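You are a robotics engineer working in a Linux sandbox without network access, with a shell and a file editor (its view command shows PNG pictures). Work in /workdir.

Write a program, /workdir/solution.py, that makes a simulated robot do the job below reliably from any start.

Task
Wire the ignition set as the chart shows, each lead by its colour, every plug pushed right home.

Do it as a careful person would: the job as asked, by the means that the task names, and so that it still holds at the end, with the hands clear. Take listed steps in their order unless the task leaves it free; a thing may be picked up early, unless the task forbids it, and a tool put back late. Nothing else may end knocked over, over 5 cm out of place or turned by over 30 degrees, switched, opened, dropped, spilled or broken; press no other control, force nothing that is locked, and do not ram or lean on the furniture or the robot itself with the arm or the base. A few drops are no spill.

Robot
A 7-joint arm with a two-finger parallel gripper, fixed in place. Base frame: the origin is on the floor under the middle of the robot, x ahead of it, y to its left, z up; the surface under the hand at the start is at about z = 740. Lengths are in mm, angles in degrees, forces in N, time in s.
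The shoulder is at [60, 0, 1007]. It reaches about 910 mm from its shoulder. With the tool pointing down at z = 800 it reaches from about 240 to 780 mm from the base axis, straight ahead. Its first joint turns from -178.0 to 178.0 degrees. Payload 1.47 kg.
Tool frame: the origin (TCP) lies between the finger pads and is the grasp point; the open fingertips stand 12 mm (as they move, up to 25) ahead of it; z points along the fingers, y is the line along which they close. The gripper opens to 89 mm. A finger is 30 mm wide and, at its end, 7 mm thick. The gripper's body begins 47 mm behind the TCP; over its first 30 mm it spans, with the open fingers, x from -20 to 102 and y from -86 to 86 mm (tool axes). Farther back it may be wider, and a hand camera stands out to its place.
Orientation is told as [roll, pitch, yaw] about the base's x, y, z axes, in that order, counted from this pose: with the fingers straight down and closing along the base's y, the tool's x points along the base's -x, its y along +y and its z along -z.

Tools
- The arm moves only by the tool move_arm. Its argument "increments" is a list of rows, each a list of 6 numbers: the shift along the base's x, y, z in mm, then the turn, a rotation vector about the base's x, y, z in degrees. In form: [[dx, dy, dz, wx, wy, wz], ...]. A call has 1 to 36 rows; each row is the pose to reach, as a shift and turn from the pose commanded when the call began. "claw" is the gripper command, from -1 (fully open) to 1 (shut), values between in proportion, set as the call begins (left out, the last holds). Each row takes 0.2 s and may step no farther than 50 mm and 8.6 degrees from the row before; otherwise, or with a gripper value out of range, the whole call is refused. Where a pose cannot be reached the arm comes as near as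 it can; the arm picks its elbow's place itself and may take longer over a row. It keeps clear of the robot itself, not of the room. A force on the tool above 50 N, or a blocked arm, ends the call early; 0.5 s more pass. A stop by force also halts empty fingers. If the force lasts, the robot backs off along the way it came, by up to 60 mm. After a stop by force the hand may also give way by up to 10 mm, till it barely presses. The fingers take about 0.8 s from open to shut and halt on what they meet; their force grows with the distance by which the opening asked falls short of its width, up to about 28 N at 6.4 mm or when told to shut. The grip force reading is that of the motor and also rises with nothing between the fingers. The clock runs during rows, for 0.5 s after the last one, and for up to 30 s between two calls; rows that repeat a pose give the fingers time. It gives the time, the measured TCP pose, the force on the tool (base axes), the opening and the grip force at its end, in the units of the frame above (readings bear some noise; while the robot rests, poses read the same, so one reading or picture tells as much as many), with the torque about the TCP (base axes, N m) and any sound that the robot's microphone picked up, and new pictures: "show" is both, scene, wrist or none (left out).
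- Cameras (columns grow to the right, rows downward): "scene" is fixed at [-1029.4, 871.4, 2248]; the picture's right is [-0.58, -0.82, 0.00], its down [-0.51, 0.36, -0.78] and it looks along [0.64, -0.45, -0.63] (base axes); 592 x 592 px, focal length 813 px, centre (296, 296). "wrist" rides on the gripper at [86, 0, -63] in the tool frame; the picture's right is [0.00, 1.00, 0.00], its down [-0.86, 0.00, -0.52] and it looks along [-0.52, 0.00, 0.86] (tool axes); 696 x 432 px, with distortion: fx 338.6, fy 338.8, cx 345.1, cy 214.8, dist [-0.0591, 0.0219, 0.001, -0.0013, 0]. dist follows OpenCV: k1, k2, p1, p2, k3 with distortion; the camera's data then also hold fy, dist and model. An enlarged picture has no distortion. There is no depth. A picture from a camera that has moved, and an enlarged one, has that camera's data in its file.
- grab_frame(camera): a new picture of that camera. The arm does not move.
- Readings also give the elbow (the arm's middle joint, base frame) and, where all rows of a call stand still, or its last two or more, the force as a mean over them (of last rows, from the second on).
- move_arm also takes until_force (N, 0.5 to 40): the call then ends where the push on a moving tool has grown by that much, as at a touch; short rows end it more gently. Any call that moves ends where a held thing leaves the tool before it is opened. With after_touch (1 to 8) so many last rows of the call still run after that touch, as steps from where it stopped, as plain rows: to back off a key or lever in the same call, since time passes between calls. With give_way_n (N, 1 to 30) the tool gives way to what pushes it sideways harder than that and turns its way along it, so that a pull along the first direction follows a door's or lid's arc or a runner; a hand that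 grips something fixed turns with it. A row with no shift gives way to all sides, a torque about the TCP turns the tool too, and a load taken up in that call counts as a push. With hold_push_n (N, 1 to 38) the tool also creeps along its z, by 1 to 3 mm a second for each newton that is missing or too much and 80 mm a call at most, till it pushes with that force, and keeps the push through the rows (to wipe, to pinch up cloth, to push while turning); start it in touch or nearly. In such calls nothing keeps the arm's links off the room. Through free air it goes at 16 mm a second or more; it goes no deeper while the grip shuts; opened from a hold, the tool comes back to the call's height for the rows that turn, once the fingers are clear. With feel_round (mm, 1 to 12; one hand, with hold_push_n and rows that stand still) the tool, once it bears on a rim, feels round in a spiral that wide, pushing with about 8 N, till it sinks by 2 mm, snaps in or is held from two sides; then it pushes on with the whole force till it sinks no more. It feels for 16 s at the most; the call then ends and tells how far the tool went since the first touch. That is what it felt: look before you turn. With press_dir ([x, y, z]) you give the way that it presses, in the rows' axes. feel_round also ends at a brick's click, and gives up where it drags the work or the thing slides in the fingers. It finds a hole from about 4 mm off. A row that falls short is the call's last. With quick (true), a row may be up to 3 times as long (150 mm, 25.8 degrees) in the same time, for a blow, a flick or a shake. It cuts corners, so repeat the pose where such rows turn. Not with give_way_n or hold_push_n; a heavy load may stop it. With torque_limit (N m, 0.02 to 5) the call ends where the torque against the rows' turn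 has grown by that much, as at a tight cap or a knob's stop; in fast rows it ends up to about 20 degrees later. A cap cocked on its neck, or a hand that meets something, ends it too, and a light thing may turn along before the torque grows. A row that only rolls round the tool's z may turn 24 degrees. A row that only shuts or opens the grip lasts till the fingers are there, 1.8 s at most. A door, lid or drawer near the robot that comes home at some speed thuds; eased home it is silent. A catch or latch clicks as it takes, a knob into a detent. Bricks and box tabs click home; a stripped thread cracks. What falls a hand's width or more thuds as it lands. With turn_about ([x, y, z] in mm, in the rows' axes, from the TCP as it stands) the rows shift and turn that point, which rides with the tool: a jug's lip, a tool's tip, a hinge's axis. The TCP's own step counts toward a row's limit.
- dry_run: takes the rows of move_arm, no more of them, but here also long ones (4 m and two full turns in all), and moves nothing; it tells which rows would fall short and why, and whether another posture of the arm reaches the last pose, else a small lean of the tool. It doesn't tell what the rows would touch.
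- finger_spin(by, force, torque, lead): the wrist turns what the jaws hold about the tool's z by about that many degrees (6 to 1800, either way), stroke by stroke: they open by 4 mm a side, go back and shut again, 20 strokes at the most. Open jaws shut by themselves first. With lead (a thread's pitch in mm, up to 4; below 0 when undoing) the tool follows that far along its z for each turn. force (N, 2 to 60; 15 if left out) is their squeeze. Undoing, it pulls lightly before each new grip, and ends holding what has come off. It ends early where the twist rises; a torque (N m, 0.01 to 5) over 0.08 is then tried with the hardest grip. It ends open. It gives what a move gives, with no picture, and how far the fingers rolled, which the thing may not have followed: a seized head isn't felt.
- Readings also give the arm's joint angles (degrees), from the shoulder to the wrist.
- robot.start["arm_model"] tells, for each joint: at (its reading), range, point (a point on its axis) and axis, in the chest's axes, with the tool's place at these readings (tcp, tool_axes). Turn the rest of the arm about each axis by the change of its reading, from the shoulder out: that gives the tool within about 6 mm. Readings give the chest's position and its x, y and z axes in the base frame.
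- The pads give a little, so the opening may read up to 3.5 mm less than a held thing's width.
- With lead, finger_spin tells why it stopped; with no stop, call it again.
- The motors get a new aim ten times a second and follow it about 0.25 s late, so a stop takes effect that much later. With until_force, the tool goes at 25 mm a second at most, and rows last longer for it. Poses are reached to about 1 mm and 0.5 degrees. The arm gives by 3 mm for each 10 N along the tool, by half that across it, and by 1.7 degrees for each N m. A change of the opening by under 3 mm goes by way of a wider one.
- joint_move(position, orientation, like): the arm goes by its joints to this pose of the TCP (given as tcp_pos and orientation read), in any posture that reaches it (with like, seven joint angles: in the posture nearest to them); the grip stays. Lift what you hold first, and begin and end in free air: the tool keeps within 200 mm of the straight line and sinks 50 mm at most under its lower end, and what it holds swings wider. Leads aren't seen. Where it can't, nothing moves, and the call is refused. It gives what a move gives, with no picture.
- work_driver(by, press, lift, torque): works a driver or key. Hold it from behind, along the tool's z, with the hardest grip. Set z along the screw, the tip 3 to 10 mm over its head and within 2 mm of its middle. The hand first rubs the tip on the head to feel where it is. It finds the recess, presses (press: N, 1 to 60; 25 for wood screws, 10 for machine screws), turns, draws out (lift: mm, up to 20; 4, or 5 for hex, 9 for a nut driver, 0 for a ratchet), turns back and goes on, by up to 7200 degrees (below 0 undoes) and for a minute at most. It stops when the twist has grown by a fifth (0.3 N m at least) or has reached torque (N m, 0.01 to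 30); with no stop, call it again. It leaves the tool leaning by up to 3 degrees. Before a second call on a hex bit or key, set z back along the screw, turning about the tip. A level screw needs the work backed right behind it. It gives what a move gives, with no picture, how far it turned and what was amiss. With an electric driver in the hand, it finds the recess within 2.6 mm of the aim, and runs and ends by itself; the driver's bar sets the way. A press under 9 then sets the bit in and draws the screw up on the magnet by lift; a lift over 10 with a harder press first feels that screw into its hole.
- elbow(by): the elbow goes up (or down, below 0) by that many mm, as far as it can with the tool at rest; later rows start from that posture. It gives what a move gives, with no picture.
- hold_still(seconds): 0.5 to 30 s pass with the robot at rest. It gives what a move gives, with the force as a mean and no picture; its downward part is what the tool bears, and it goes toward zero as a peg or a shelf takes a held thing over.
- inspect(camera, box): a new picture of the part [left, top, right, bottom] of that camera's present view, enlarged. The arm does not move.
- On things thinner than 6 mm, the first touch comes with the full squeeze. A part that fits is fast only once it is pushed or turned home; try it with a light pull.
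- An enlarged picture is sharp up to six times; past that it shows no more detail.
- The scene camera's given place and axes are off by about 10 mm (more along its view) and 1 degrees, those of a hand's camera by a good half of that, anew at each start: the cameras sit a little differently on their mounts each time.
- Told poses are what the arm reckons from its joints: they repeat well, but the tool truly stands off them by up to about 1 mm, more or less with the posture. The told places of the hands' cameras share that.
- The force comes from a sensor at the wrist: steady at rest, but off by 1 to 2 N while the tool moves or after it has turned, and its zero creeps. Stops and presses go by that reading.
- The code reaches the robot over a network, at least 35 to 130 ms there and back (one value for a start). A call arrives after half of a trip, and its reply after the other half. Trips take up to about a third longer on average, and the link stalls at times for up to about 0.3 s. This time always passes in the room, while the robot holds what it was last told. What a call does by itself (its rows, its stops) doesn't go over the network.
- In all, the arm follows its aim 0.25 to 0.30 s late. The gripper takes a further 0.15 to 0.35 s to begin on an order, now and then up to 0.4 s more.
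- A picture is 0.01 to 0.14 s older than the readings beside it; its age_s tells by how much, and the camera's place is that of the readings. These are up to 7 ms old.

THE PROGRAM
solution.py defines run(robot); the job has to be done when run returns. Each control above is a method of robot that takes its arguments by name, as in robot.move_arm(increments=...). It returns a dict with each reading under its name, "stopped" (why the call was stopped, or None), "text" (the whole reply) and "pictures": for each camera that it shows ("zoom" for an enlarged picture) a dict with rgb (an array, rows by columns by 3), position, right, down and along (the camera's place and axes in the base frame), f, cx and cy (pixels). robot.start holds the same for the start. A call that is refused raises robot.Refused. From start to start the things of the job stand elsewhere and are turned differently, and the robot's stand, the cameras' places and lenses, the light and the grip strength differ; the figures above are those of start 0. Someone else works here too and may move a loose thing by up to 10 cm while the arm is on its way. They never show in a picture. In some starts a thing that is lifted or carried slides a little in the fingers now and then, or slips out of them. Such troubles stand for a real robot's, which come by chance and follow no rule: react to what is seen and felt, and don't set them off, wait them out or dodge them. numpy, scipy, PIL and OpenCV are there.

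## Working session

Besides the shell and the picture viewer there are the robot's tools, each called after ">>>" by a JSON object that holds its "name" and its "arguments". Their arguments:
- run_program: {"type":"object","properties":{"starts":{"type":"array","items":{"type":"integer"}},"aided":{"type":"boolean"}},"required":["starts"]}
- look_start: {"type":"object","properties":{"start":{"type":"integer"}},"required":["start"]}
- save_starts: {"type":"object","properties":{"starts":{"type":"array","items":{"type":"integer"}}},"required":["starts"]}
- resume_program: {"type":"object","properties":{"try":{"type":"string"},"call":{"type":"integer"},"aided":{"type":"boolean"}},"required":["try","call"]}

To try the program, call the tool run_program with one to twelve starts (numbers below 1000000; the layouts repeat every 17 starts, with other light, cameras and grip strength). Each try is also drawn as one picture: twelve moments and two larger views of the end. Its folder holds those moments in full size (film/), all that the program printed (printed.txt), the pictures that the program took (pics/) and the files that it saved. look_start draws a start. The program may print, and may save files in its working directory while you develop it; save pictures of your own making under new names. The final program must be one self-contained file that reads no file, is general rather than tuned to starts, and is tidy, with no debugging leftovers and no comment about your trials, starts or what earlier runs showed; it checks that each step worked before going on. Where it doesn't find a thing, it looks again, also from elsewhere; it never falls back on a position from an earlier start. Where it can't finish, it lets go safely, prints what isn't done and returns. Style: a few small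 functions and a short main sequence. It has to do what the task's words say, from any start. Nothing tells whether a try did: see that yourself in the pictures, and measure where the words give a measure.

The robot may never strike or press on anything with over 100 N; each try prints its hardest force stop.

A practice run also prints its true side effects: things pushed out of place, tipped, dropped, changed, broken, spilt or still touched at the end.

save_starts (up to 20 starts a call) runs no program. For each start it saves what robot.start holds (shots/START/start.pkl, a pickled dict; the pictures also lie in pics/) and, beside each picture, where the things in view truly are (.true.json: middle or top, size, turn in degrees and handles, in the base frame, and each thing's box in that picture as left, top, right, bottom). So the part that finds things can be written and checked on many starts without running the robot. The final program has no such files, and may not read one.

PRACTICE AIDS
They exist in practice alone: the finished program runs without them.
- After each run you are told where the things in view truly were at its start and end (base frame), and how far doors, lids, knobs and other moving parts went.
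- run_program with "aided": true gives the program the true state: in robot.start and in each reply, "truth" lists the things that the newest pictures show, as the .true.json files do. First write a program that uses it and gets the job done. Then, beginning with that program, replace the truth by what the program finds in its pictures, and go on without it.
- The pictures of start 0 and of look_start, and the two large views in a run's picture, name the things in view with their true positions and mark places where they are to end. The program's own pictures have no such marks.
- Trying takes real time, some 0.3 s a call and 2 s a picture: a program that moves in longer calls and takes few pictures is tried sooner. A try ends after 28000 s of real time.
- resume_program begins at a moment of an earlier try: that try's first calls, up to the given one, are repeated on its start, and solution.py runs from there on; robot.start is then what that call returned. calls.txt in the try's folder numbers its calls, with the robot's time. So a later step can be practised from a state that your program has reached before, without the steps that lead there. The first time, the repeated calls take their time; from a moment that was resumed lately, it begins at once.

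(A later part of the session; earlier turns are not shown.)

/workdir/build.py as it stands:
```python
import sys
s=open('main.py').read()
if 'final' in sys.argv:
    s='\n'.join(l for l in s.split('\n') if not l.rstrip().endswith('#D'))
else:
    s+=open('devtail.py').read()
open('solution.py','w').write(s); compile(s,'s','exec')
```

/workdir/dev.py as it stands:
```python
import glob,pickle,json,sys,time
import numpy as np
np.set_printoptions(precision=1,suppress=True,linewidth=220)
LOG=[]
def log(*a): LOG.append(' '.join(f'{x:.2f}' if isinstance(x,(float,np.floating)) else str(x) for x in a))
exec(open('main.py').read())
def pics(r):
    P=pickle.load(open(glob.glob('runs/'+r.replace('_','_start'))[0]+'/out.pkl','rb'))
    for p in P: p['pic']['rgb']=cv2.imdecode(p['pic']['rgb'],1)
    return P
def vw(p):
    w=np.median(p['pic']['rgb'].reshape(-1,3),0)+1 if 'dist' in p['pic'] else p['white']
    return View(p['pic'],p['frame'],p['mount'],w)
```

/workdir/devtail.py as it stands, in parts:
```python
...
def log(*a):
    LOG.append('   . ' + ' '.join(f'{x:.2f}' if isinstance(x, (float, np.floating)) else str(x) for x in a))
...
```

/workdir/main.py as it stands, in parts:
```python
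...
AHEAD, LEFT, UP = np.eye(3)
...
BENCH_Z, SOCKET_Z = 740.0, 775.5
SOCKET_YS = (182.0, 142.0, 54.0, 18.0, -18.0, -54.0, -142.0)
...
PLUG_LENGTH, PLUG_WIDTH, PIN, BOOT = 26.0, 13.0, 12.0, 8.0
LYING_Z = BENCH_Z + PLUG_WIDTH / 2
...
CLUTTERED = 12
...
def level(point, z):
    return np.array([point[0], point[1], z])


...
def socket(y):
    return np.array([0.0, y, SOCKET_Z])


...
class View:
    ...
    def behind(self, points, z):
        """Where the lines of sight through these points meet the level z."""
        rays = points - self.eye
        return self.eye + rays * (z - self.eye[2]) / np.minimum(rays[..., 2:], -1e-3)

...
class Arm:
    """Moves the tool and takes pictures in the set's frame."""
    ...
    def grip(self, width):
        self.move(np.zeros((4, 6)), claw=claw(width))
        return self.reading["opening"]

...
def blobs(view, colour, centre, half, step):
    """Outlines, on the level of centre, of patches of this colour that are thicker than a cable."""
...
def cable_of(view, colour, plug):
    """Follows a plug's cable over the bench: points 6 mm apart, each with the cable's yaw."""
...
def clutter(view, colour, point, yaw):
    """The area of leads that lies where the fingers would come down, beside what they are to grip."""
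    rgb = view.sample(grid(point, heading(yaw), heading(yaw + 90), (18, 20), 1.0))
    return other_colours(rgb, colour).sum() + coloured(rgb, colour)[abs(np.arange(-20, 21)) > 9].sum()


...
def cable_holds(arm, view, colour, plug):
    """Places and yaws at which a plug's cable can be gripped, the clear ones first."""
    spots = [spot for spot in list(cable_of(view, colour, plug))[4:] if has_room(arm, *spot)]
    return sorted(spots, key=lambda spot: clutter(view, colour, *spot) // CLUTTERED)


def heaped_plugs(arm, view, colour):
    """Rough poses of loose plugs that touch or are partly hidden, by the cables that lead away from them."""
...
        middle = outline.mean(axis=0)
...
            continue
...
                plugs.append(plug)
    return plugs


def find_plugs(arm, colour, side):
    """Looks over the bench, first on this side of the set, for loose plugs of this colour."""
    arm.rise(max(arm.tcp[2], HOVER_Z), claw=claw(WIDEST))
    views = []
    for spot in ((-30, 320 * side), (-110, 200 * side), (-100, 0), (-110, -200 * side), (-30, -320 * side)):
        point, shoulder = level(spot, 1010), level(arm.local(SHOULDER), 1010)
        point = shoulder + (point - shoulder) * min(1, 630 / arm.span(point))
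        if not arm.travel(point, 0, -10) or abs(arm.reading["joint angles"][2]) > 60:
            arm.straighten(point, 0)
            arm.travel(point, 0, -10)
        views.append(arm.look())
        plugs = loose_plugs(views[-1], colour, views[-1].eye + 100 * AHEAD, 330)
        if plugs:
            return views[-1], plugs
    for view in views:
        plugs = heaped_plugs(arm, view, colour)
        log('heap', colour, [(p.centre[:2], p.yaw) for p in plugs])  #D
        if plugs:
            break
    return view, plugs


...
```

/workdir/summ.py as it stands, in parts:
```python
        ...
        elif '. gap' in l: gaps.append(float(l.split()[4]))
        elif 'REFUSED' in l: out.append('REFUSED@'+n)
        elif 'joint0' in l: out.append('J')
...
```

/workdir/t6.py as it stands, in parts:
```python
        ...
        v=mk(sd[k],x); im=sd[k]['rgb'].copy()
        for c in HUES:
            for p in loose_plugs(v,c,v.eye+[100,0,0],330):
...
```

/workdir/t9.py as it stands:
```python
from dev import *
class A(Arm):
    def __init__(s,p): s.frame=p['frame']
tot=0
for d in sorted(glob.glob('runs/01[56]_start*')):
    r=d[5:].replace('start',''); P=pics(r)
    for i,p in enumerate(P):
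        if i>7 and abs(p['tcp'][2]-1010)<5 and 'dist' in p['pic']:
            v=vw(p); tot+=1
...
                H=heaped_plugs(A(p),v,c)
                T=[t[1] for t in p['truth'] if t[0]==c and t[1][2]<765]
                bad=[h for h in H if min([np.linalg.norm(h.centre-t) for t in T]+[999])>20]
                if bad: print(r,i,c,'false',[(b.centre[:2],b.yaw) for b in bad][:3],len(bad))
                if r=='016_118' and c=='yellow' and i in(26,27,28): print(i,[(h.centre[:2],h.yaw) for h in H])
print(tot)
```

```bash
cd /workdir && python - <<'E'
s=open('main.py').read()
a=s.index('def heaped_plugs'); b=s.index('def find_plugs')
s=s[:a]+'''def heaped_plugs(arm, view, colour):
    """Rough poses of loose plugs that touch or are partly hidden, by the cables that lead away from them."""
    seats, plugs = np.array([socket(y) - PLUG_LENGTH / 2 * AHEAD for y in SOCKET_YS]), []
    for outline in blobs(view, colour, level(view.eye + 100 * AHEAD, LYING_Z), 330, 0.75):
        middle = outline.mean(axis=0)
        if np.linalg.norm(seats - view.behind(middle, SOCKET_Z), axis=1).min() < 18:
            continue
        for plug in (Plug(middle, yaw) for yaw in range(-180, 180, 30)):
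            bare = sum(clutter(view, colour, *spot) < CLUTTERED for spot in cable_of(view, colour, plug))
            if bare > 8 and cable_holds(arm, view, colour, plug):
                plugs.append(plug)
    return plugs


'''+s[b:]
open('main.py','w').write(s)
E
sed -i "s/for c in HUES:/for c in (['red','yellow','blue'] if r in ('016_118','016_113') else ['red']):/" t9.py; time python t9.py 2>&1 | cut -c1-200 | tail -40
```

```text
015_10 9 red false [(array([ 48.3, 481.5]), -150)] 1
015_10 38 red false [(array([ 48. , 481.5]), -150)] 1
015_10 43 red false [(array([ 49., 482.]), -180)] 1
015_2 35 red false [(array([ 86.7, 496.7]), 0), (array([ 86.7, 496.7]), 30), (array([ 86.7, 496.7]), 120)] 4
015_2 41 red false [(array([ 48.1, 482.6]), 90)] 1
015_9 14 red false [(array([ 48.2, 481.8]), 90)] 1
016_102 15 red false [(array([ 47.9, 479.5]), -120)] 1
016_105 9 red false [(array([ 51.8, 486.6]), 60), (array([ 51.8, 486.6]), 90)] 2
016_105 43 red false [(array([ 50. , 483.5]), 60)] 1
016_105 49 red false [(array([ 50.7, 483.7]), 60)] 1
016_110 9 red false [(array([ 46.5, 483.9]), 90)] 1
016_110 14 red false [(array([ 49.4, 482.7]), 60)] 1
016_110 36 red false [(array([ 46.2, 480.2]), 90)] 1
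016_113 38 blue false [(array([-123.1,  110.4]), -180), (array([-123.1,  110.4]), -150), (array([-123.1,  110.4]), 120)] 3
016_114 38 red false [(array([ 48.2, 480.4]), -150), (array([ 48.2, 480.4]), -120)] 2
016_115 10 red false [(array([ 99.2, 496.1]), -150)] 1
26 [(array([ 131.6, -287.1]), -30), (array([ 131.6, -287.1]), 30)]
27 [(array([ 129.5, -284.7]), -30), (array([ 129.5, -284.7]), 30), (array([ 129.5, -284.7]), 120)]
28 [(array([ 130.2, -285.5]), 30)]
016_118 58 red false [(array([-160.2,   87.8]), -180), (array([-160.2,   87.8]), -150), (array([-160.2,   87.8]), 150)] 3
016_118 63 red false [(array([-159.9,   87.1]), -180), (array([-159.9,   87.1]), -150), (array([-159.9,   87.1]), 150)] 3
016_118 75 red false [(array([-158.9,   86.5]), -180), (array([-158.9,   86.5]), -150), (array([-158.9,   86.5]), 150)] 3
016_118 76 blue false [(array([-137.8,   73.6]), 150)] 1
016_118 80 red false [(array([-159.3,   87.5]), -180), (array([-159.3,   87.5]), -150), (array([-159.3,   87.5]), 150)] 3
227
real	2m4.862s
user	2m3.265s
sys	0m9.558s
```

```bash
cd /workdir && python - <<'E'
s=open('main.py').read()
a='''            bare = sum(clutter(view, colour, *spot) < CLUTTERED for spot in cable_of(view, colour, plug))
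            if bare > 8 and cable_holds(arm, view, colour, plug):
'''
assert a in s
s=s.replace(a,'''            leads_away = any(np.linalg.norm(point - middle) > 120 for point, _ in cable_of(view, colour, plug))
            if leads_away and cable_holds(arm, view, colour, plug):
''')
open('main.py','w').write(s)
E
time python t9.py 2>&1 | cut -c1-200 | tail -40; python build.py; grep -n '^13[0-3] ' runs/016_start118/calls.txt | cut -c1-120; head -3 runs/016_start118/calls.txt | cut -c1-150
```

```text
015_9 9 red false [(array([ 46.7, 482.4]), 90)] 1
015_9 14 red false [(array([ 48.2, 481.8]), 90)] 1
015_9 37 red false [(array([ 47.8, 483.1]), 90)] 1
016_113 38 blue false [(array([-123.1,  110.4]), -180), (array([-123.1,  110.4]), -150), (array([-123.1,  110.4]), 120)] 3
26 [(array([ 131.6, -287.1]), -30), (array([ 131.6, -287.1]), 30)]
27 [(array([ 129.5, -284.7]), -30), (array([ 129.5, -284.7]), 30), (array([ 129.5, -284.7]), 120)]
28 [(array([ 130.2, -285.5]), 30)]
016_118 58 red false [(array([-160.2,   87.8]), -180), (array([-160.2,   87.8]), -150), (array([-160.2,   87.8]), 150)] 3
016_118 63 red false [(array([-159.9,   87.1]), -180), (array([-159.9,   87.1]), -150), (array([-159.9,   87.1]), 150)] 3
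016_118 75 red false [(array([-158.9,   86.5]), -180), (array([-158.9,   86.5]), -150), (array([-158.9,   86.5]), 150)] 3
016_118 76 blue false [(array([-137.8,   73.6]), -150), (array([-137.8,   73.6]), 150)] 2
016_118 80 red false [(array([-159.3,   87.5]), -180), (array([-159.3,   87.5]), -150), (array([-159.3,   87.5]), 150)] 3
227
130:130 214.5 s move_arm
131:131 216.5 s move_arm
132:132 218.3 s move_arm
133:133 218.4 s grab_frame
1 1.4 s move_arm
2 2.8 s move_arm
3 4.8 s joint_move
real	1m47.203s
user	1m46.379s
sys	0m8.832s
```

>>> {"name": "resume_program", "arguments": {"try": "runs/016_start118", "call": 132, "aided": true}}

```text
start 118: the program ran to its end; ended at 266 s after 36 calls; force stops 0; side effects: none; picture: runs/017_start118/film.png
truly, at the start (base frame, mm): red lead middle [149.0, 614.0, 743.0]; red plug middle [200.0, 723.0, 746.0], turned -37.0 degrees; red plug middle [241.0, 691.0, 746.0], turned -36.0 degrees; blue lead middle [54.0, 549.0, 744.0]; blue plug middle [156.0, 620.0, 747.0], turned -69.0 degrees; blue plug middle [170.0, 563.0, 747.0], turned -67.0 degrees; yellow lead middle [582.0, 253.0, 743.0]; yellow plug middle [630.0, 362.0, 746.0], turned -36.0 degrees; yellow plug middle [672.0, 331.0, 746.0], turned -37.0 degrees; green lead middle [476.0, 171.0, 746.0]; green plug middle [595.0, 276.0, 746.0], turned -51.0 degrees
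truly, at the end (base frame, mm): red lead middle [149.0, 614.0, 743.0]; red plug middle [200.0, 723.0, 746.0], turned -37.0 degrees; red plug middle [241.0, 691.0, 746.0], turned -36.0 degrees; blue lead middle [160.0, 370.0, 759.0]; blue plug middle [268.0, 413.0, 777.0], turned -45.0 degrees; blue plug middle [206.0, 475.0, 776.0], turned -45.0 degrees; yellow lead middle [528.0, 195.0, 743.0]; yellow plug middle [603.0, 277.0, 746.0], turned -60.0 degrees; yellow plug middle [622.0, 270.0, 746.0], turned -42.0 degrees; green lead middle [351.0, 254.0, 765.0]; green plug middle [294.0, 387.0, 776.0], turned -45.0 degrees; wiring chart middle [482.0, 578.0, 873.0], turned -37.0 degrees
truly, parts that move: brown mailer right inner wall turns from 90 (shut) to 0 (open) degrees: -0 at the start, -0 to -0 on the way, -0 at the end; brown mailer right wall top turns from 90 (shut) to 0 (open) degrees: -0 at the start, -0 to -0 on the way, -0 at the end; brown mailer right outer wall turns from 90 (shut) to 0 (open) degrees: -0 at the start, -0 to -0 on the way, -0 at the end; brown mailer right back ear turns from 90 (shut) to 0 (open) degrees: 0 at the start, 0 to 0 on the way, 0 at the end; brown mailer right front ear turns from 90 (shut) to 0 (open) degrees: -0 at the start, -0 to -0 on the way, -0 at the end
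Not done: no lead is wired, as the ignition set or its chart was not found.
```

>>> {"name": "run_program", "arguments": {"starts": [118,135,201,204,207,212], "aided": true}}

```text
start 118: the program ran to its end; ended at 499 s after 303 calls; force stops 0; side effects: none; picture: runs/018_start118/film.png
truly, at the start (base frame, mm): red lead middle [149.0, 614.0, 743.0]; red plug middle [200.0, 723.0, 746.0], turned -37.0 degrees; red plug middle [241.0, 691.0, 746.0], turned -36.0 degrees; blue lead middle [54.0, 549.0, 744.0]; blue plug middle [156.0, 620.0, 747.0], turned -69.0 degrees; blue plug middle [170.0, 563.0, 747.0], turned -67.0 degrees; yellow lead middle [582.0, 253.0, 743.0]; yellow plug middle [630.0, 362.0, 746.0], turned -36.0 degrees; yellow plug middle [672.0, 331.0, 746.0], turned -37.0 degrees; green lead middle [476.0, 171.0, 746.0]; green plug middle [595.0, 276.0, 746.0], turned -51.0 degrees
truly, at the end (base frame, mm): red lead middle [175.0, 365.0, 766.0]; red plug middle [320.0, 362.0, 776.0], turned -45.0 degrees; red plug middle [178.0, 503.0, 776.0], turned -45.0 degrees; blue lead middle [169.0, 361.0, 758.0]; blue plug middle [269.0, 413.0, 776.0], turned -45.0 degrees; blue plug middle [206.0, 475.0, 775.0], turned -45.0 degrees; yellow lead middle [303.0, 228.0, 759.0]; yellow plug middle [407.0, 274.0, 776.0], turned -45.0 degrees; yellow plug middle [345.0, 336.0, 776.0], turned -45.0 degrees; green lead middle [353.0, 259.0, 759.0]; green plug middle [294.0, 387.0, 775.0], turned -45.0 degrees; wiring chart middle [482.0, 578.0, 873.0], turned -37.0 degrees
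truly, parts that move: brown mailer right inner wall turns from 90 (shut) to 0 (open) degrees: -0 at the start, -0 to -0 on the way, -0 at the end; brown mailer right wall top turns from 90 (shut) to 0 (open) degrees: -0 at the start, -0 to -0 on the way, -0 at the end; brown mailer right outer wall turns from 90 (shut) to 0 (open) degrees: -0 at the start, -0 to -0 on the way, -0 at the end; brown mailer right back ear turns from 90 (shut) to 0 (open) degrees: 0 at the start, 0 to 0 on the way, 0 at the end; brown mailer right front ear turns from 90 (shut) to 0 (open) degrees: -0 at the start, -0 to -0 on the way, -0 at the end

start 135: the program ran to its end; ended at 502 s after 306 calls; force stops 0; side effects: none; picture: runs/018_start135/film.png
truly, at the start (base frame, mm): red lead middle [149.0, 614.0, 743.0]; red plug middle [200.0, 723.0, 746.0], turned -37.0 degrees; red plug middle [241.0, 691.0, 746.0], turned -36.0 degrees; blue lead middle [54.0, 549.0, 744.0]; blue plug middle [156.0, 620.0, 747.0], turned -69.0 degrees; blue plug middle [170.0, 563.0, 747.0], turned -67.0 degrees; yellow lead middle [582.0, 253.0, 743.0]; yellow plug middle [630.0, 362.0, 746.0], turned -36.0 degrees; yellow plug middle [672.0, 331.0, 746.0], turned -37.0 degrees; green lead middle [476.0, 171.0, 746.0]; green plug middle [595.0, 276.0, 746.0], turned -51.0 degrees
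truly, at the end (base frame, mm): red lead middle [175.0, 365.0, 766.0]; red plug middle [319.0, 362.0, 776.0], turned -45.0 degrees; red plug middle [178.0, 503.0, 776.0], turned -45.0 degrees; blue lead middle [170.0, 361.0, 759.0]; blue plug middle [268.0, 413.0, 776.0], turned -45.0 degrees; blue plug middle [206.0, 475.0, 776.0], turned -45.0 degrees; yellow lead middle [300.0, 231.0, 758.0]; yellow plug middle [407.0, 274.0, 776.0], turned -45.0 degrees; yellow plug middle [345.0, 336.0, 776.0], turned -45.0 degrees; green lead middle [354.0, 259.0, 759.0]; green plug middle [294.0, 387.0, 776.0], turned -45.0 degrees; wiring chart middle [482.0, 578.0, 873.0], turned -37.0 degrees
truly, parts that move: brown mailer right inner wall turns from 90 (shut) to 0 (open) degrees: -0 at the start, -0 to -0 on the way, -0 at the end; brown mailer right wall top turns from 90 (shut) to 0 (open) degrees: -0 at the start, -0 to -0 on the way, -0 at the end; brown mailer right outer wall turns from 90 (shut) to 0 (open) degrees: -0 at the start, -0 to -0 on the way, -0 at the end; brown mailer right back ear turns from 90 (shut) to 0 (open) degrees: 0 at the start, 0 to 0 on the way, 0 at the end; brown mailer right front ear turns from 90 (shut) to 0 (open) degrees: -0 at the start, -0 to -0 on the way, -0 at the end

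start 201: the program ran to its end; ended at 445 s after 275 calls; force stops 0; side effects: none; picture: runs/018_start201/film.png
truly, at the start (base frame, mm): red lead middle [272.0, 621.0, 742.0]; red plug middle [346.0, 709.0, 746.0], turned -43.0 degrees; red plug middle [384.0, 673.0, 746.0], turned -43.0 degrees; blue lead middle [311.0, 492.0, 742.0]; blue plug middle [319.0, 610.0, 747.0], turned -11.0 degrees; blue plug middle [370.0, 599.0, 746.0], turned -11.0 degrees; yellow lead middle [644.0, 49.0, 743.0]; yellow plug middle [725.0, 137.0, 746.0], turned -55.0 degrees; yellow plug middle [755.0, 94.0, 746.0], turned -55.0 degrees; green lead middle [638.0, 134.0, 746.0]; green plug middle [750.0, 234.0, 746.0], turned -52.0 degrees
truly, at the end (base frame, mm): red lead middle [361.0, 335.0, 762.0]; red plug middle [496.0, 326.0, 776.0], turned -45.0 degrees; red plug middle [355.0, 468.0, 776.0], turned -45.0 degrees; blue lead middle [328.0, 356.0, 757.0]; blue plug middle [445.0, 377.0, 776.0], turned -45.0 degrees; blue plug middle [383.0, 440.0, 776.0], turned -45.0 degrees; yellow lead middle [487.0, 185.0, 757.0]; yellow plug middle [584.0, 239.0, 776.0], turned -45.0 degrees; yellow plug middle [522.0, 301.0, 776.0], turned -45.0 degrees; green lead middle [529.0, 228.0, 761.0]; green plug middle [471.0, 352.0, 776.0], turned -45.0 degrees; wiring chart middle [732.0, 499.0, 873.0], turned -37.0 degrees
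truly, parts that move: brown mailer right inner wall turns from 90 (shut) to 0 (open) degrees: -0 at the start, -0 to -0 on the way, -0 at the end; brown mailer right wall top turns from 90 (shut) to 0 (open) degrees: -0 at the start, -0 to -0 on the way, -0 at the end; brown mailer right outer wall turns from 90 (shut) to 0 (open) degrees: -0 at the start, -0 to -0 on the way, -0 at the end; brown mailer right back ear turns from 90 (shut) to 0 (open) degrees: 0 at the start, 0 to 0 on the way, 0 at the end; brown mailer right front ear turns from 90 (shut) to 0 (open) degrees: -0 at the start, -0 to -0 on the way, -0 at the end

start 204: the program ran to its end; ended at 450 s after 277 calls; force stops 0; side effects: none; picture: runs/018_start204/film.png
truly, at the start (base frame, mm): red lead middle [480.0, 258.0, 743.0]; red plug middle [578.0, 273.0, 746.0], turned -67.0 degrees; red plug middle [599.0, 225.0, 746.0], turned -67.0 degrees; blue lead middle [285.0, 221.0, 743.0]; blue plug middle [401.0, 249.0, 746.0], turned -89.0 degrees; blue plug middle [402.0, 197.0, 746.0], turned -89.0 degrees; yellow lead middle [327.0, -418.0, 743.0]; yellow plug middle [444.0, -394.0, 746.0], turned -91.0 degrees; yellow plug middle [443.0, -446.0, 746.0], turned -91.0 degrees; green lead middle [343.0, -306.0, 745.0]; green plug middle [491.0, -316.0, 746.0], turned -97.0 degrees
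truly, at the end (base frame, mm): red lead middle [294.0, 24.0, 764.0]; red plug middle [382.0, -70.0, 776.0], turned -90.0 degrees; red plug middle [382.0, 130.0, 776.0], turned -90.0 degrees; blue lead middle [275.0, 39.0, 756.0]; blue plug middle [382.0, 2.0, 776.0], turned -90.0 degrees; blue plug middle [382.0, 90.0, 776.0], turned -90.0 degrees; yellow lead middle [276.0, -164.0, 756.0]; yellow plug middle [382.0, -194.0, 776.0], turned -90.0 degrees; yellow plug middle [382.0, -106.0, 776.0], turned -90.0 degrees; green lead middle [332.0, -164.0, 762.0]; green plug middle [382.0, -34.0, 776.0], turned -90.0 degrees; wiring chart middle [708.0, -67.0, 873.0], turned -73.0 degrees
truly, parts that move: brown mailer right inner wall turns from 90 (shut) to 0 (open) degrees: -0 at the start, -0 to -0 on the way, -0 at the end; brown mailer right wall top turns from 90 (shut) to 0 (open) degrees: -0 at the start, -0 to -0 on the way, -0 at the end; brown mailer right outer wall turns from 90 (shut) to 0 (open) degrees: -0 at the start, -0 to -0 on the way, -0 at the end; brown mailer right front ear turns from 90 (shut) to 0 (open) degrees: -0 at the start, -0 to -0 on the way, -0 at the end; brown mailer right back ear turns from 90 (shut) to 0 (open) degrees: 0 at the start, 0 to 0 on the way, 0 at the end; brown mailer right lid wing turns from 90 (shut) to 0 (open) degrees: 0 at the start, 0 to 0 on the way, 0 at the end

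start 207: the program ran to its end; ended at 467 s after 289 calls; force stops 0; side effects: none; picture: runs/018_start207/film.png
truly, at the start (base frame, mm): red lead middle [536.0, 316.0, 743.0]; red plug middle [647.0, 355.0, 746.0], turned -79.0 degrees; red plug middle [657.0, 304.0, 746.0], turned -79.0 degrees; blue lead middle [324.0, 259.0, 743.0]; blue plug middle [422.0, 328.0, 746.0], turned -67.0 degrees; blue plug middle [442.0, 280.0, 747.0], turned -67.0 degrees; yellow lead middle [345.0, -267.0, 743.0]; yellow plug middle [464.0, -282.0, 746.0], turned -110.0 degrees; yellow plug middle [446.0, -331.0, 746.0], turned -110.0 degrees; green lead middle [397.0, -228.0, 747.0]; green plug middle [549.0, -273.0, 746.0], turned -97.0 degrees; wiring chart middle [702.0, -2.0, 873.0], turned -93.0 degrees
truly, at the end (base frame, mm): red lead middle [340.0, 132.0, 762.0]; red plug middle [432.0, 30.0, 776.0], turned -90.0 degrees; red plug middle [432.0, 230.0, 776.0], turned -90.0 degrees; blue lead middle [326.0, 132.0, 760.0]; blue plug middle [432.0, 102.0, 776.0], turned -90.0 degrees; blue plug middle [432.0, 190.0, 776.0], turned -90.0 degrees; yellow lead middle [325.0, -53.0, 760.0]; yellow plug middle [431.0, -94.0, 777.0], turned -90.0 degrees; yellow plug middle [432.0, -6.0, 777.0], turned -90.0 degrees; green lead middle [384.0, -69.0, 760.0]; green plug middle [432.0, 66.0, 776.0], turned -89.0 degrees; wiring chart middle [702.0, -2.0, 873.0], turned -93.0 degrees
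truly, parts that move: brown mailer right inner wall turns from 90 (shut) to 0 (open) degrees: -0 at the start, -0 to -0 on the way, -0 at the end; brown mailer right wall top turns from 90 (shut) to 0 (open) degrees: -0 at the start, -0 to -0 on the way, -0 at the end; brown mailer right outer wall turns from 90 (shut) to 0 (open) degrees: -0 at the start, -0 to -0 on the way, -0 at the end; brown mailer right front ear turns from 90 (shut) to 0 (open) degrees: -0 at the start, -0 to -0 on the way, -0 at the end; brown mailer right back ear turns from 90 (shut) to 0 (open) degrees: 0 at the start, 0 to 0 on the way, 0 at the end

start 212: the program ran to its end; ended at 385 s after 242 calls; force stops 0; side effects: none; picture: runs/018_start212/film.png
truly, at the start (base frame, mm): red lead middle [118.0, 470.0, 743.0]; red plug middle [206.0, 552.0, 746.0], turned -61.0 degrees; red plug middle [231.0, 508.0, 746.0], turned -63.0 degrees; blue lead middle [204.0, 501.0, 743.0]; blue plug middle [306.0, 566.0, 746.0], turned -70.0 degrees; blue plug middle [323.0, 516.0, 746.0], turned -69.0 degrees; yellow lead middle [684.0, -96.0, 743.0]; yellow plug middle [723.0, 17.0, 746.0], turned -31.0 degrees; yellow plug middle [767.0, -10.0, 746.0], turned -31.0 degrees; green lead middle [607.0, 22.0, 745.0]; green plug middle [734.0, 110.0, 746.0], turned -52.0 degrees; brake pad box middle [184.0, 636.0, 749.0], turned 48.0 degrees; brown mailer right inner wall middle [79.0, 554.0, 741.0], turned to -0.0 degrees (shut 90.0, open 0.0); brown mailer right wall top middle [55.0, 578.0, 741.0], turned to -0.0 degrees (shut 90.0, open 0.0); brown mailer right outer wall middle [31.0, 603.0, 741.0], turned to -0.0 degrees (shut 90.0, open 0.0); brown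 mailer right front ear middle [-36.0, 554.0, 741.0], turned to -0.0 degrees (shut 90.0, open 0.0)
truly, at the end (base frame, mm): red lead middle [326.0, 228.0, 764.0]; red plug middle [461.0, 220.0, 776.0], turned -45.0 degrees; red plug middle [319.0, 362.0, 776.0], turned -45.0 degrees; blue lead middle [301.0, 228.0, 757.0]; blue plug middle [410.0, 271.0, 777.0], turned -45.0 degrees; blue plug middle [348.0, 333.0, 776.0], turned -45.0 degrees; yellow lead middle [446.0, 85.0, 758.0]; yellow plug middle [549.0, 133.0, 776.0], turned -45.0 degrees; yellow plug middle [486.0, 195.0, 776.0], turned -45.0 degrees; green lead middle [489.0, 142.0, 766.0]; green plug middle [435.0, 246.0, 776.0], turned -45.0 degrees; wiring chart middle [643.0, 372.0, 873.0], turned -49.0 degrees
truly, parts that move: brown mailer right inner wall turns from 90 (shut) to 0 (open) degrees: -0 at the start, -0 to -0 on the way, -0 at the end; brown mailer right wall top turns from 90 (shut) to 0 (open) degrees: -0 at the start, -0 to -0 on the way, -0 at the end; brown mailer right outer wall turns from 90 (shut) to 0 (open) degrees: -0 at the start, -0 to -0 on the way, -0 at the end; brown mailer right front ear turns from 90 (shut) to 0 (open) degrees: -0 at the start, -0 to -0 on the way, -0 at the end; brown mailer right back ear turns from 90 (shut) to 0 (open) degrees: 0 at the start, 0 to 0 on the way, 0 at the end
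```

```bash
cd /workdir; python summ.py 018; grep -c heap runs/018_*/log.txt; grep -h 'heap' runs/018_*/log.txt | cut -c1-200; grep -A12 '\. draw \[-2[0-9.]* -25' runs/018_start118/log.txt | cut -c1-150 | head -30;  grep -h 'SHORT\|out of reach' runs/01[68]_*/log.txt | cut -c1-330
```

```text
118 J D P ok P(c15) ok J D P(c153) ok J D D D P ok P ok D D P ok P ok | gaps 14 -0.37 0.51 
135 J D P ok P ok J D D P(c61) ok J D D D P ok P ok J D D P ok P ok | gaps 14 -1.05 -0.22 
201 J J D D P ok D P SLID[-1.4, -1.2]@96 ok D D P(c168) ok P ok P ok D P ok P ok | gaps 14 -0.76 0.02 
204 J D P ok P(c85) ok D D P ok P ok P ok D D D P ok P ok | gaps 14 -0.6 0.16 
207 J D P ok P ok D D D D o2.9@122 P ok P MISS[-24.5 -140.4 795.3]@165 ok P SLID[-1.0, -1.2]@187 MISS[-23.7 -52.6 795.4]@189 ok D D P ok P ok | gaps 14 -0.97 -0.23 
212 J J D P ok D o2.7@65 P ok D P ok P ok P ok J P ok P ok | gaps 14 -0.47 0.08 
runs/018_start118/log.txt:1
runs/018_start135/log.txt:0
runs/018_start201/log.txt:0
runs/018_start204/log.txt:0
runs/018_start207/log.txt:0
runs/018_start212/log.txt:0
   . heap yellow [(array([131.8, -285.1]), -30), (array([131.8, -285.1]), 30)]
   . draw [-25.5 -257.8 743. ] 8 [-135. 0. 0.] 0
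122 t202 move_6 claw=0.48 -> [-25.6 -257.2 850. ] y8 t-0 F[0 0 0] o23.2 J[30 7 -6 129 1 44 150] 
123 t204 move_5 -> [-25.2 -257.9 787.1] y8 t-0 F[0 0 0] o23.2 J[25 15 -2 131 1 34 149] 
124 t207 move_14 until=4 -> [-25. -257.7 765.4] y8 t-0 F[0 0 0] o23.2 J[25 18 -2 131 1 30 150] STOP stopped in row 14: the force on the tool changed b
125 t208 move_2 -> [-24.9 -257.7 765.5] y8 t-0 F[0 0 0] o23.2 J[25 18 -2 131 1 30 150] 
126 t210 move_4 claw=1 -> [-25. -257.7 765.4] y8 t-0 F[0 0 0] o3.7 J[25 18 -2 131 1 30 150] 
127 t211 move_2 -> [-24.8 -257.5 773.8] y8 t-0 F[0 0 -1] o3.7 J[26 17 -2 131 1 32 150] 
128 t212 move_15 until=5 -> [-28.7 -257.5 773.5] y8 t0 F[0 0 0] o3.7 J[25 17 -2 132 1 31 150] STOP stopped in row 2: the force on the tool changed by 
129 t214 move_4 claw=0.48 -> [-27.5 -258.1 774. ] y8 t0 F[0 0 0] o23.7 J[25 17 -2 132 1 31 149] 
130 t215 move_3 -> [-27.7 -257.7 849.4] y8 t-0 F[0 0 0] o23.7 J[26 7 -2 130 0 44 150] 
131 t217 move_2 claw=-1 -> [-28. -257.9 850.4] y8 t-0 F[0 0 0] o88.3 J[26 7 -2 129 0 44 150] 
132 t219 move_6 -> [-30.2 -320. 1010.4] y-0 t-10 F[0 0 0] o88.3 J[23 8 -5 99 -4 82 154] 
133 grab_frame #26 y[128.7 -275.5 746. ] y-14 t90 y[135.8 -296.7 746. ] y3 t90
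--
   . draw [-28.2 -258. 743. ] 6 [-135. 0. 0.] 0
144 t243 move_16 claw=0.48 -> [-28.2 -258.6 849.7] y6 t-0 F[-1 -1 -2] o23.2 J[127 -37 -98 126 -45 57 -175] 
145 t244 move_5 -> [-27.8 -258.2 787.6] y6 t-0 F[-1 -1 -2] o23.2 J[134 -44 -108 127 -56 53 -169] 
146 t248 move_14 until=4 -> [-28. -257.7 765.2] y6 t0 F[0 0 0] o23.2 J[136 -46 -112 127 -59 51 -167] STOP stopped in row 14: the force on the tool cha
147 t249 move_2 -> [-28.1 -257.7 765.2] y6 t0 F[0 0 0] o23.2 J[136 -46 -112 127 -59 51 -167] 
148 t251 move_4 claw=1 -> [-28.1 -257.7 765.2] y6 t0 F[0 0 0] o3.7 J[136 -46 -112 127 -59 51 -167] 
149 t252 move_2 -> [-28.5 -257.4 773.5] y6 t0 F[0 0 0] o3.2 J[135 -45 -110 127 -58 51 -168] 
150 t258 move_15 until=5 -> [-162.9 -257.5 773.8] y6 t0 F[0 0 -1] o3.2 J[100 -38 -93 152 -61 45 -173] 
151 t260 move_4 claw=0.48 -> [-162.9 -257.6 773.7] y6 t0 F[0 0 0] o23.2 J[100 -38 -93 152 -61 45 -173] 
152 t261 move_3 -> [-163.5 -257.8 850.1] y6 t0 F[0 0 0] o23.2 J[88 -48 -72 150 -54 62 -176] 
153 t263 move_2 claw=-1 -> [-163.3 -257.7 850.2] y6 t0 F[0 0 0] o88.8 J[88 -48 -72 150 -53 62 -176] 
154 t271 move_36 -> [-163.1 -256.9 850. ] y83 t0 F[1 2 4] o88.8 J[43 -17 -29 154 -12 42 75] 
155 t272 move_4 -> [-163.5 -257.7 850.4] y60 t0 F[1 1 3] o88.8 J[38 -17 -25 154 -10 42 97] 
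113 t185 move_15 until=5 -> [-158.3 -218.1 773. ] y-68 t-0 F[1 0 0] o3.2 J[-113 -100 87 159 91 101 156] {'out of reach, approached as far as the arm can': "row 4 (row 4: the arm would meet the robot's body; short by 10.0 mm and 0.0 degrees)"}
```

```bash
cd /workdir && cp main.py main_018.py && cat > faulttail.py <<'E'

# ---- practice only: drop the plug once per socket somewhere on the way
import random
_go, DROPPED, _bring, NOW = Arm.go, set(), bring_home, {}
def bring_home(arm, colour, y):
    rnd = random.Random(int(abs(arm.frame[0]) * 10) + int(y))
    NOW.clear()
    if y not in DROPPED:
        DROPPED.add(y); NOW['left'] = rnd.choice([1, 2, 3, 3, 4, 4])
    _bring(arm, colour, y); NOW.clear()
def _faulty(self, point, *a, **k):
    ok = _go(self, point, *a, **k)
    if NOW:
        NOW['left'] -= 1
        if NOW['left'] == 0:
            NOW.clear(); log('DROP', self.tcp); self.grip(22); self.grip(0)
            return False
    return ok
Arm.go = _faulty
E
python - <<'E'
s=open('build.py').read()
s=s.replace("    s+=open('devtail.py').read()\n","    s+=open('devtail.py').read()\n    if 'fault' in sys.argv: s+=open('faulttail.py').read()\n")
open('build.py','w').write(s)
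t=open('summ.py').read()
t=t.replace("        elif 'REFUSED' in l","        elif '. DROP' in l: out.append('|DROP'+l.split('[')[1].split()[0]+'@'+n)\n        elif '. heap' in l: out.append('H'+str(l.count('array')))\n        elif 'REFUSED' in l")
open('summ.py','w').write(t)
E
python build.py fault
```

```text
(no output)
```

>>> {"name": "run_program", "arguments": {"starts": [301,302,303,306], "aided": true}}

```text
start 301: the program ran to its end; ended at 696 s after 439 calls; force stops 0; side effects: none; picture: runs/019_start301/film.png
truly, at the start (base frame, mm): red lead middle [117.0, 440.0, 742.0]; red plug middle [135.0, 559.0, 746.0], turned -21.0 degrees; red plug middle [184.0, 541.0, 746.0], turned -21.0 degrees; blue lead middle [215.0, 413.0, 743.0]; blue plug middle [267.0, 521.0, 746.0], turned -39.0 degrees; blue plug middle [308.0, 489.0, 746.0], turned -39.0 degrees; yellow lead middle [761.0, 142.0, 743.0]; yellow plug middle [842.0, 233.0, 746.0], turned -60.0 degrees; yellow plug middle [868.0, 188.0, 746.0], turned -60.0 degrees; green lead middle [627.0, 95.0, 745.0]; green plug middle [762.0, 188.0, 746.0], turned -50.0 degrees; brown mailer right inner wall middle [79.0, 625.0, 741.0], turned to -0.0 degrees (shut 90.0, open 0.0); brown mailer right wall top middle [55.0, 649.0, 741.0], turned to -0.0 degrees (shut 90.0, open 0.0); brake pad box middle [184.0, 707.0, 749.0], turned 48.0 degrees; brown mailer right outer wall middle [31.0, 674.0, 741.0], turned to -0.0 degrees (shut 90.0, open 0.0)
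truly, at the end (base frame, mm): red lead middle [325.0, 300.0, 762.0]; red plug middle [461.0, 291.0, 777.0], turned -45.0 degrees; red plug middle [320.0, 432.0, 776.0], turned -45.0 degrees; blue lead middle [308.0, 292.0, 759.0]; blue plug middle [410.0, 342.0, 776.0], turned -45.0 degrees; blue plug middle [348.0, 404.0, 776.0], turned -45.0 degrees; yellow lead middle [456.0, 146.0, 760.0]; yellow plug middle [548.0, 203.0, 775.0], turned -45.0 degrees; yellow plug middle [486.0, 265.0, 777.0], turned -45.0 degrees; green lead middle [479.0, 180.0, 766.0]; green plug middle [435.0, 316.0, 776.0], turned -45.0 degrees; wiring chart middle [662.0, 429.0, 873.0], turned -45.0 degrees
truly, parts that move: brown mailer right inner wall turns from 90 (shut) to 0 (open) degrees: -0 at the start, -0 to -0 on the way, -0 at the end; brown mailer right wall top turns from 90 (shut) to 0 (open) degrees: -0 at the start, -0 to -0 on the way, -0 at the end; brown mailer right outer wall turns from 90 (shut) to 0 (open) degrees: -0 at the start, -0 to -0 on the way, -0 at the end; brown mailer right back ear turns from 90 (shut) to 0 (open) degrees: 0 at the start, 0 to 0 on the way, 0 at the end; brown mailer right front ear turns from 90 (shut) to 0 (open) degrees: -0 at the start, -0 to -0 on the way, -0 at the end

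start 302: the program ran to its end; ended at 741 s after 454 calls; force stops 0; side effects: none; picture: runs/019_start302/film.png
truly, at the start (base frame, mm): red lead middle [528.0, 275.0, 743.0]; red plug middle [624.0, 346.0, 746.0], turned -66.0 degrees; red plug middle [645.0, 299.0, 746.0], turned -66.0 degrees; blue lead middle [538.0, 182.0, 743.0]; blue plug middle [636.0, 230.0, 746.0], turned -60.0 degrees; blue plug middle [663.0, 185.0, 746.0], turned -60.0 degrees; yellow lead middle [577.0, -408.0, 743.0]; yellow plug middle [693.0, -379.0, 746.0], turned -89.0 degrees; yellow plug middle [694.0, -431.0, 746.0], turned -89.0 degrees; green lead middle [482.0, -307.0, 745.0]; green plug middle [622.0, -311.0, 746.0], turned -86.0 degrees
truly, at the end (base frame, mm): red lead middle [440.0, 33.0, 762.0]; red plug middle [532.0, -70.0, 777.0], turned -90.0 degrees; red plug middle [532.0, 130.0, 776.0], turned -89.0 degrees; blue lead middle [426.0, 36.0, 758.0]; blue plug middle [532.0, 2.0, 776.0], turned -90.0 degrees; blue plug middle [532.0, 90.0, 776.0], turned -90.0 degrees; yellow lead middle [425.0, -154.0, 759.0]; yellow plug middle [531.0, -194.0, 777.0], turned -90.0 degrees; yellow plug middle [532.0, -106.0, 776.0], turned -90.0 degrees; green lead middle [477.0, -165.0, 755.0]; green plug middle [531.0, -34.0, 775.0], turned -89.0 degrees; wiring chart middle [837.0, 37.0, 873.0], turned -82.0 degrees
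truly, parts that move: brown mailer right inner wall turns from 90 (shut) to 0 (open) degrees: -0 at the start, -0 to -0 on the way, -0 at the end; brown mailer right wall top turns from 90 (shut) to 0 (open) degrees: -0 at the start, -0 to -0 on the way, -0 at the end; brown mailer right outer wall turns from 90 (shut) to 0 (open) degrees: -0 at the start, -0 to -0 on the way, -0 at the end; brown mailer right front ear turns from 90 (shut) to 0 (open) degrees: -0 at the start, -0 to -0 on the way, -0 at the end; brown mailer right back ear turns from 90 (shut) to 0 (open) degrees: 0 at the start, 0 to 0 on the way, 0 at the end; brown mailer right lid wing turns from 90 (shut) to 0 (open) degrees: 0 at the start, 0 to 0 on the way, 0 at the end

start 303: the program ran to its end; ended at 853 s after 517 calls; force stops 0; side effects: none; picture: runs/019_start303/film.png
truly, at the start (base frame, mm): red lead middle [272.0, 621.0, 742.0]; red plug middle [346.0, 709.0, 746.0], turned -43.0 degrees; red plug middle [384.0, 673.0, 746.0], turned -43.0 degrees; blue lead middle [311.0, 492.0, 742.0]; blue plug middle [319.0, 610.0, 747.0], turned -11.0 degrees; blue plug middle [370.0, 599.0, 746.0], turned -11.0 degrees; yellow lead middle [644.0, 49.0, 743.0]; yellow plug middle [725.0, 137.0, 746.0], turned -55.0 degrees; yellow plug middle [755.0, 94.0, 746.0], turned -55.0 degrees; green lead middle [638.0, 134.0, 746.0]; green plug middle [750.0, 234.0, 746.0], turned -52.0 degrees
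truly, at the end (base frame, mm): red lead middle [361.0, 335.0, 763.0]; red plug middle [496.0, 326.0, 776.0], turned -45.0 degrees; red plug middle [355.0, 468.0, 776.0], turned -45.0 degrees; blue lead middle [334.0, 338.0, 756.0]; blue plug middle [445.0, 377.0, 776.0], turned -45.0 degrees; blue plug middle [383.0, 439.0, 776.0], turned -45.0 degrees; yellow lead middle [465.0, 207.0, 757.0]; yellow plug middle [584.0, 239.0, 776.0], turned -45.0 degrees; yellow plug middle [522.0, 301.0, 776.0], turned -45.0 degrees; green lead middle [529.0, 224.0, 754.0]; green plug middle [471.0, 352.0, 776.0], turned -45.0 degrees; wiring chart middle [732.0, 499.0, 873.0], turned -37.0 degrees
truly, parts that move: brown mailer right inner wall turns from 90 (shut) to 0 (open) degrees: -0 at the start, -0 to -0 on the way, -0 at the end; brown mailer right wall top turns from 90 (shut) to 0 (open) degrees: -0 at the start, -0 to -0 on the way, -0 at the end; brown mailer right outer wall turns from 90 (shut) to 0 (open) degrees: -0 at the start, -0 to -0 on the way, -0 at the end; brown mailer right back ear turns from 90 (shut) to 0 (open) degrees: 0 at the start, 0 to 0 on the way, 0 at the end; brown mailer right front ear turns from 90 (shut) to 0 (open) degrees: -0 at the start, -0 to -0 on the way, -0 at the end

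start 306: the program ran to its end; ended at 869 s after 567 calls; force stops 0; side effects: none; picture: runs/019_start306/film.png
truly, at the start (base frame, mm): red lead middle [480.0, 258.0, 743.0]; red plug middle [578.0, 273.0, 746.0], turned -67.0 degrees; red plug middle [599.0, 225.0, 746.0], turned -67.0 degrees; blue lead middle [285.0, 221.0, 743.0]; blue plug middle [401.0, 249.0, 746.0], turned -89.0 degrees; blue plug middle [402.0, 197.0, 746.0], turned -89.0 degrees; yellow lead middle [327.0, -418.0, 743.0]; yellow plug middle [444.0, -394.0, 746.0], turned -91.0 degrees; yellow plug middle [443.0, -446.0, 746.0], turned -91.0 degrees; green lead middle [343.0, -306.0, 745.0]; green plug middle [491.0, -316.0, 746.0], turned -97.0 degrees; wiring chart middle [708.0, -67.0, 873.0], turned -73.0 degrees
truly, at the end (base frame, mm): red lead middle [295.0, 23.0, 758.0]; red plug middle [382.0, -70.0, 776.0], turned -90.0 degrees; red plug middle [381.0, 129.0, 775.0], turned -88.0 degrees; blue lead middle [262.0, 99.0, 748.0]; blue plug middle [382.0, 90.0, 775.0], turned -90.0 degrees; blue plug middle [368.0, 92.0, 746.0], turned -80.0 degrees; yellow lead middle [275.0, -147.0, 759.0]; yellow plug middle [382.0, -194.0, 776.0], turned -90.0 degrees; yellow plug middle [381.0, -106.0, 777.0], turned -90.0 degrees; green lead middle [330.0, -168.0, 755.0]; green plug middle [382.0, -34.0, 776.0], turned -89.0 degrees; wiring chart middle [708.0, -67.0, 873.0], turned -73.0 degrees
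truly, parts that move: brown mailer right inner wall turns from 90 (shut) to 0 (open) degrees: -0 at the start, -0 to -0 on the way, -0 at the end; brown mailer right wall top turns from 90 (shut) to 0 (open) degrees: -0 at the start, -0 to -0 on the way, -0 at the end; brown mailer right outer wall turns from 90 (shut) to 0 (open) degrees: -0 at the start, -0 to -0 on the way, -0 at the end; brown mailer right back ear turns from 90 (shut) to 0 (open) degrees: 0 at the start, 0 to 0 on the way, 0 at the end; brown mailer right front ear turns from 90 (shut) to 0 (open) degrees: -0 at the start, -0 to -0 on the way, -0 at the end
Not done: no blue plug is home in socket 3 from the left.
```

```bash
cd /workdir; python summ.py 019; grep -n 'DROP' runs/019_start306/log.txt | head -3; awk '/DROP/{n++} n==2' runs/019_start306/log.txt | head -40 | cut -c1-150
```

```text
301 J D P |DROP-33.9@48 o0.0@50 D P ok P |DROP-34.5@105 o0.0@107 D P SLID[-2.5, -1.1]@139 ok D P(c162) |DROP-34.8@176 o0.0@178 P ok D D P |DROP-74.9@241 o0.0@243 P ok P |DROP-44.2@284 o0.0@286 P(c13) ok P |DROP-74.7@327 o0.0@329 P ok P |DROP-74.6@369 J J P(c161) SLID[-1.1, -1.1]@406 MISS[-16. -17.4 799.8]@408 ok | gaps 16 -1.17 28.78 
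302 J D D P |DROP-75.1@58 o0.0@60 P SLID[0.6, 1.1]@80 ok P(c50) |DROP-33.4@103 o0.0@105 P ok D D P |DROP-75.5@170 o0.0@172 P(c119) ok D P |DROP-45.4@225 o0.0@227 D o2.9@240 P(c155) ok P |DROP-74.9@278 o0.0@280 P ok D P |DROP-34.2@336 o0.0@338 D P SLID[-1.0, -1.1]@370 ok P |DROP-74.9@390 o14.0@392 J P(c162) MISS[-18.9 -17.2 801.2]@423 ok | gaps 15 -0.73 24.54 
303 J J D D P |DROP-44.6@62 o0.0@64 P ok P |DROP-34.@107 o0.0@109 D P SLID[-2.4, -1.9]@141 ok D D P(c183) |DROP-44.5@187 o0.0@189 D P ok P |DROP-75.@241 o0.0@243 P ok P |DROP-44.1@284 o0.0@286 D D D D D(c39) D P(c140) ok D P |DROP-44.1@399 o0.0@401 D P ok P |DROP-34.@456 J P ok | gaps 16 -0.59 28.18 
306 J D P |DROP-34.2@48 o0.0@50 P(c79) ok H0 H0 H0 H0 H0 D D P |DROP-33.8@130 P ok P |DROP-44.4@179 o0.0@181 D P(c231) ok P |DROP-44.6@235 o0.0@237 D o2.3@250 D o2.9@267 D o2.9@279 P(c89) ok D D D P |DROP-74.7@355 o0.0@357 P ok P |DROP-75.5@397 o0.0@399 P ok H0 H0 H0 H2 H0 H0 H0 H2 D D H0 H0 H0 H0 H0 H0 H0 H0 H0 H0 | gaps 26 -0.64 28.59 Not done: no blue plug is home in socket 3 from the left.
66:   . DROP [-34.2 141.9 795.9]
175:   . DROP [-33.8 18. 796.5]
237:   . DROP [-44.4 -142.1 812. ]
   . DROP [-33.8 18. 796.5]
131 t199 move_4 claw=0.51 -> [-34. 18. 796.5] y0 t0 F[0 0 0] o22.1 J[-62 -22 62 161 35 35 148] 
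132 t202 move_4 claw=1 -> [-33.9 17.9 796.3] y0 t0 F[0 0 0] o13.3 J[-62 -22 62 161 35 35 148] 
133 t203 move_5 -> [-80.5 17.8 796.1] y-0 t0 F[0 0 0] o13.3 J[-51 -32 54 169 43 39 143] 
134 t204 move_2 -> [-80. 18. 786.2] y-0 t0 F[0 0 0] o13.3 J[-53 -29 56 169 43 36 143] 
135 t207 move_11 until=4 -> [-80. 17.5 769.7] y-0 t-0 F[0 0 1] o13.3 J[-53 -21 56 170 38 28 147] STOP stopped in row 11: the force on the tool changed
136 t208 move_2 -> [-80.1 17.5 769.7] y-0 t-0 F[0 0 0] o13.3 J[-53 -21 56 170 38 28 147] 
137 t210 move_4 claw=0.48 -> [-80.1 17.4 769.7] y-0 t-0 F[0 0 0] o23.1 J[-53 -21 56 170 38 28 147] 
138 t211 move_4 -> [-80.5 17.9 850.5] y-0 t-0 F[0 0 0] o23.1 J[-46 -43 43 166 35 54 146] 
139 t212 move_2 -> [-80.5 17.8 850.5] y-0 t-0 F[0 0 0] o23.1 J[-46 -43 43 166 35 54 146] 
140 t213 move_3 -> [-19. 18. 860.4] y-0 t-0 F[0 0 0] o23.1 J[-54 -30 50 155 30 50 151] 
141 inspect #30 g[-83.1 22.8 746. ] y68 t90
142 t215 move_2 claw=-1 -> [-19.2 18. 860.4] y-0 t0 F[0 0 0] o88.9 J[-54 -30 50 155 30 50 151] 
143 t218 move_11 -> [-30.7 -319.9 1009.2] y0 t-10 F[0 0 0] o88.9 J[-77 7 32 102 -11 80 137] 
144 grab_frame #31 y[49.8 -341.2 746. ] y-1 t90 y[48.8 -393.2 746. ] y-1 t90
145 t220 move_5 -> [-110. -200.2 1010.1] y0 t-10 F[0 0 0] o88.9 J[-80 -25 31 130 5 78 126] 
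146 grab_frame #32 y[49.8 -341.2 746. ] y-1 t90 g[-83.1 22.8 746. ] y68 t90
   . blob green [-83.4 22.9] 69 err 1.90 0.82 boot 0.26 False
147 t222 move_10 -> [-84.5 18.2 849.9] y69 t-0 F[-1 1 0] o88.9 J[-37 -40 34 167 27 51 83] 
148 grab_frame #33 g[-83.1 22.8 746. ] y68 t90 b[-12.1 142.8 776. ] y-0 t89
   . blob green [-83.6 22.9] 68 err 1.38 0.52 boot 0.26 False
   . clutter 0
149 t225 move_4 claw=0.48 -> [-84.9 18.3 850.2] y69 t-0 F[-1 0 0] o23.1 J[-37 -41 34 168 27 51 83] 
150 t226 move_5 -> [-85.1 18.2 787.1] y68 t-0 F[-1 1 0] o23.1 J[-39 -24 40 171 30 32 84] 
151 t229 move_12 until=4 -> [-85.3 18. 765.5] y68 t-0 F[0 0 0] o23.1 J[-41 -17 42 172 29 24 85] 
152 t231 move_4 claw=1 -> [-85.8 18.5 765.7] y68 t-0 F[0 0 0] o13.3 J[-41 -17 42 172 29 24 85] 
153 inspect #34 g[-84.1 22.8 747. ] y68 t90
   . held [-5.2 25.8] 311
154 t233 move_5 -> [-85.4 18.3 812.5] y68 t-0 F[0 0 0] o13.3 J[-37 -32 37 170 29 40 84] 
155 t235 move_10 -> [-85.4 18.2 811.6] y-0 t-0 F[1 -1 0] o13.3 J[-49 -37 51 169 42 45 143] 
156 t236 move_2 -> [-75. 18.4 812.1] y0 t0 F[1 -1 0] o13.3 J[-50 -35 52 168 41 43 143] 
157 t237 move_3 -> [-44.9 17.7 811.6] y0 t-0 F[1 -1 0] o13.3 J[-57 -28 56 162 36 40 146] 
158 inspect #35 g[-40.1 17.8 792. ] y-0 t90
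   . held [-6. 25.] 311
159 t239 move_6 until=8 -> [-34. 17.7 795.5] y-0 t-0 F[0 0 0] o13.3 J[-62 -21 62 161 34 34 149] 
160 t243 move_28 until=18 -> [-17.1 18.8 795.4] y-0 t-1 F[-3 2 2] o13.3 J[-68 -18 67 158 30 34 152] STOP stopped in row 17: the force on the tool chan
   . push [-17.1 18.8 795.4] snap
161 t245 move_4 claw=0.48 -> [-17.2 18.8 795.4] y-0 t-1 F[0 0 0] o22.9 J[-68 -18 67 158 30 34 152] 
162 t246 move_3 -> [-17.2 18.4 850. ] y-0 t-0 F[0 0 0] o22.9 J[-60 -30 56 155 33 49 149] 
163 t247 move_2 -> [-17.2 18.4 849.9] y-0 t-0 F[0 0 0] o22.9 J[-60 -30 56 155 33 49 149] 
```

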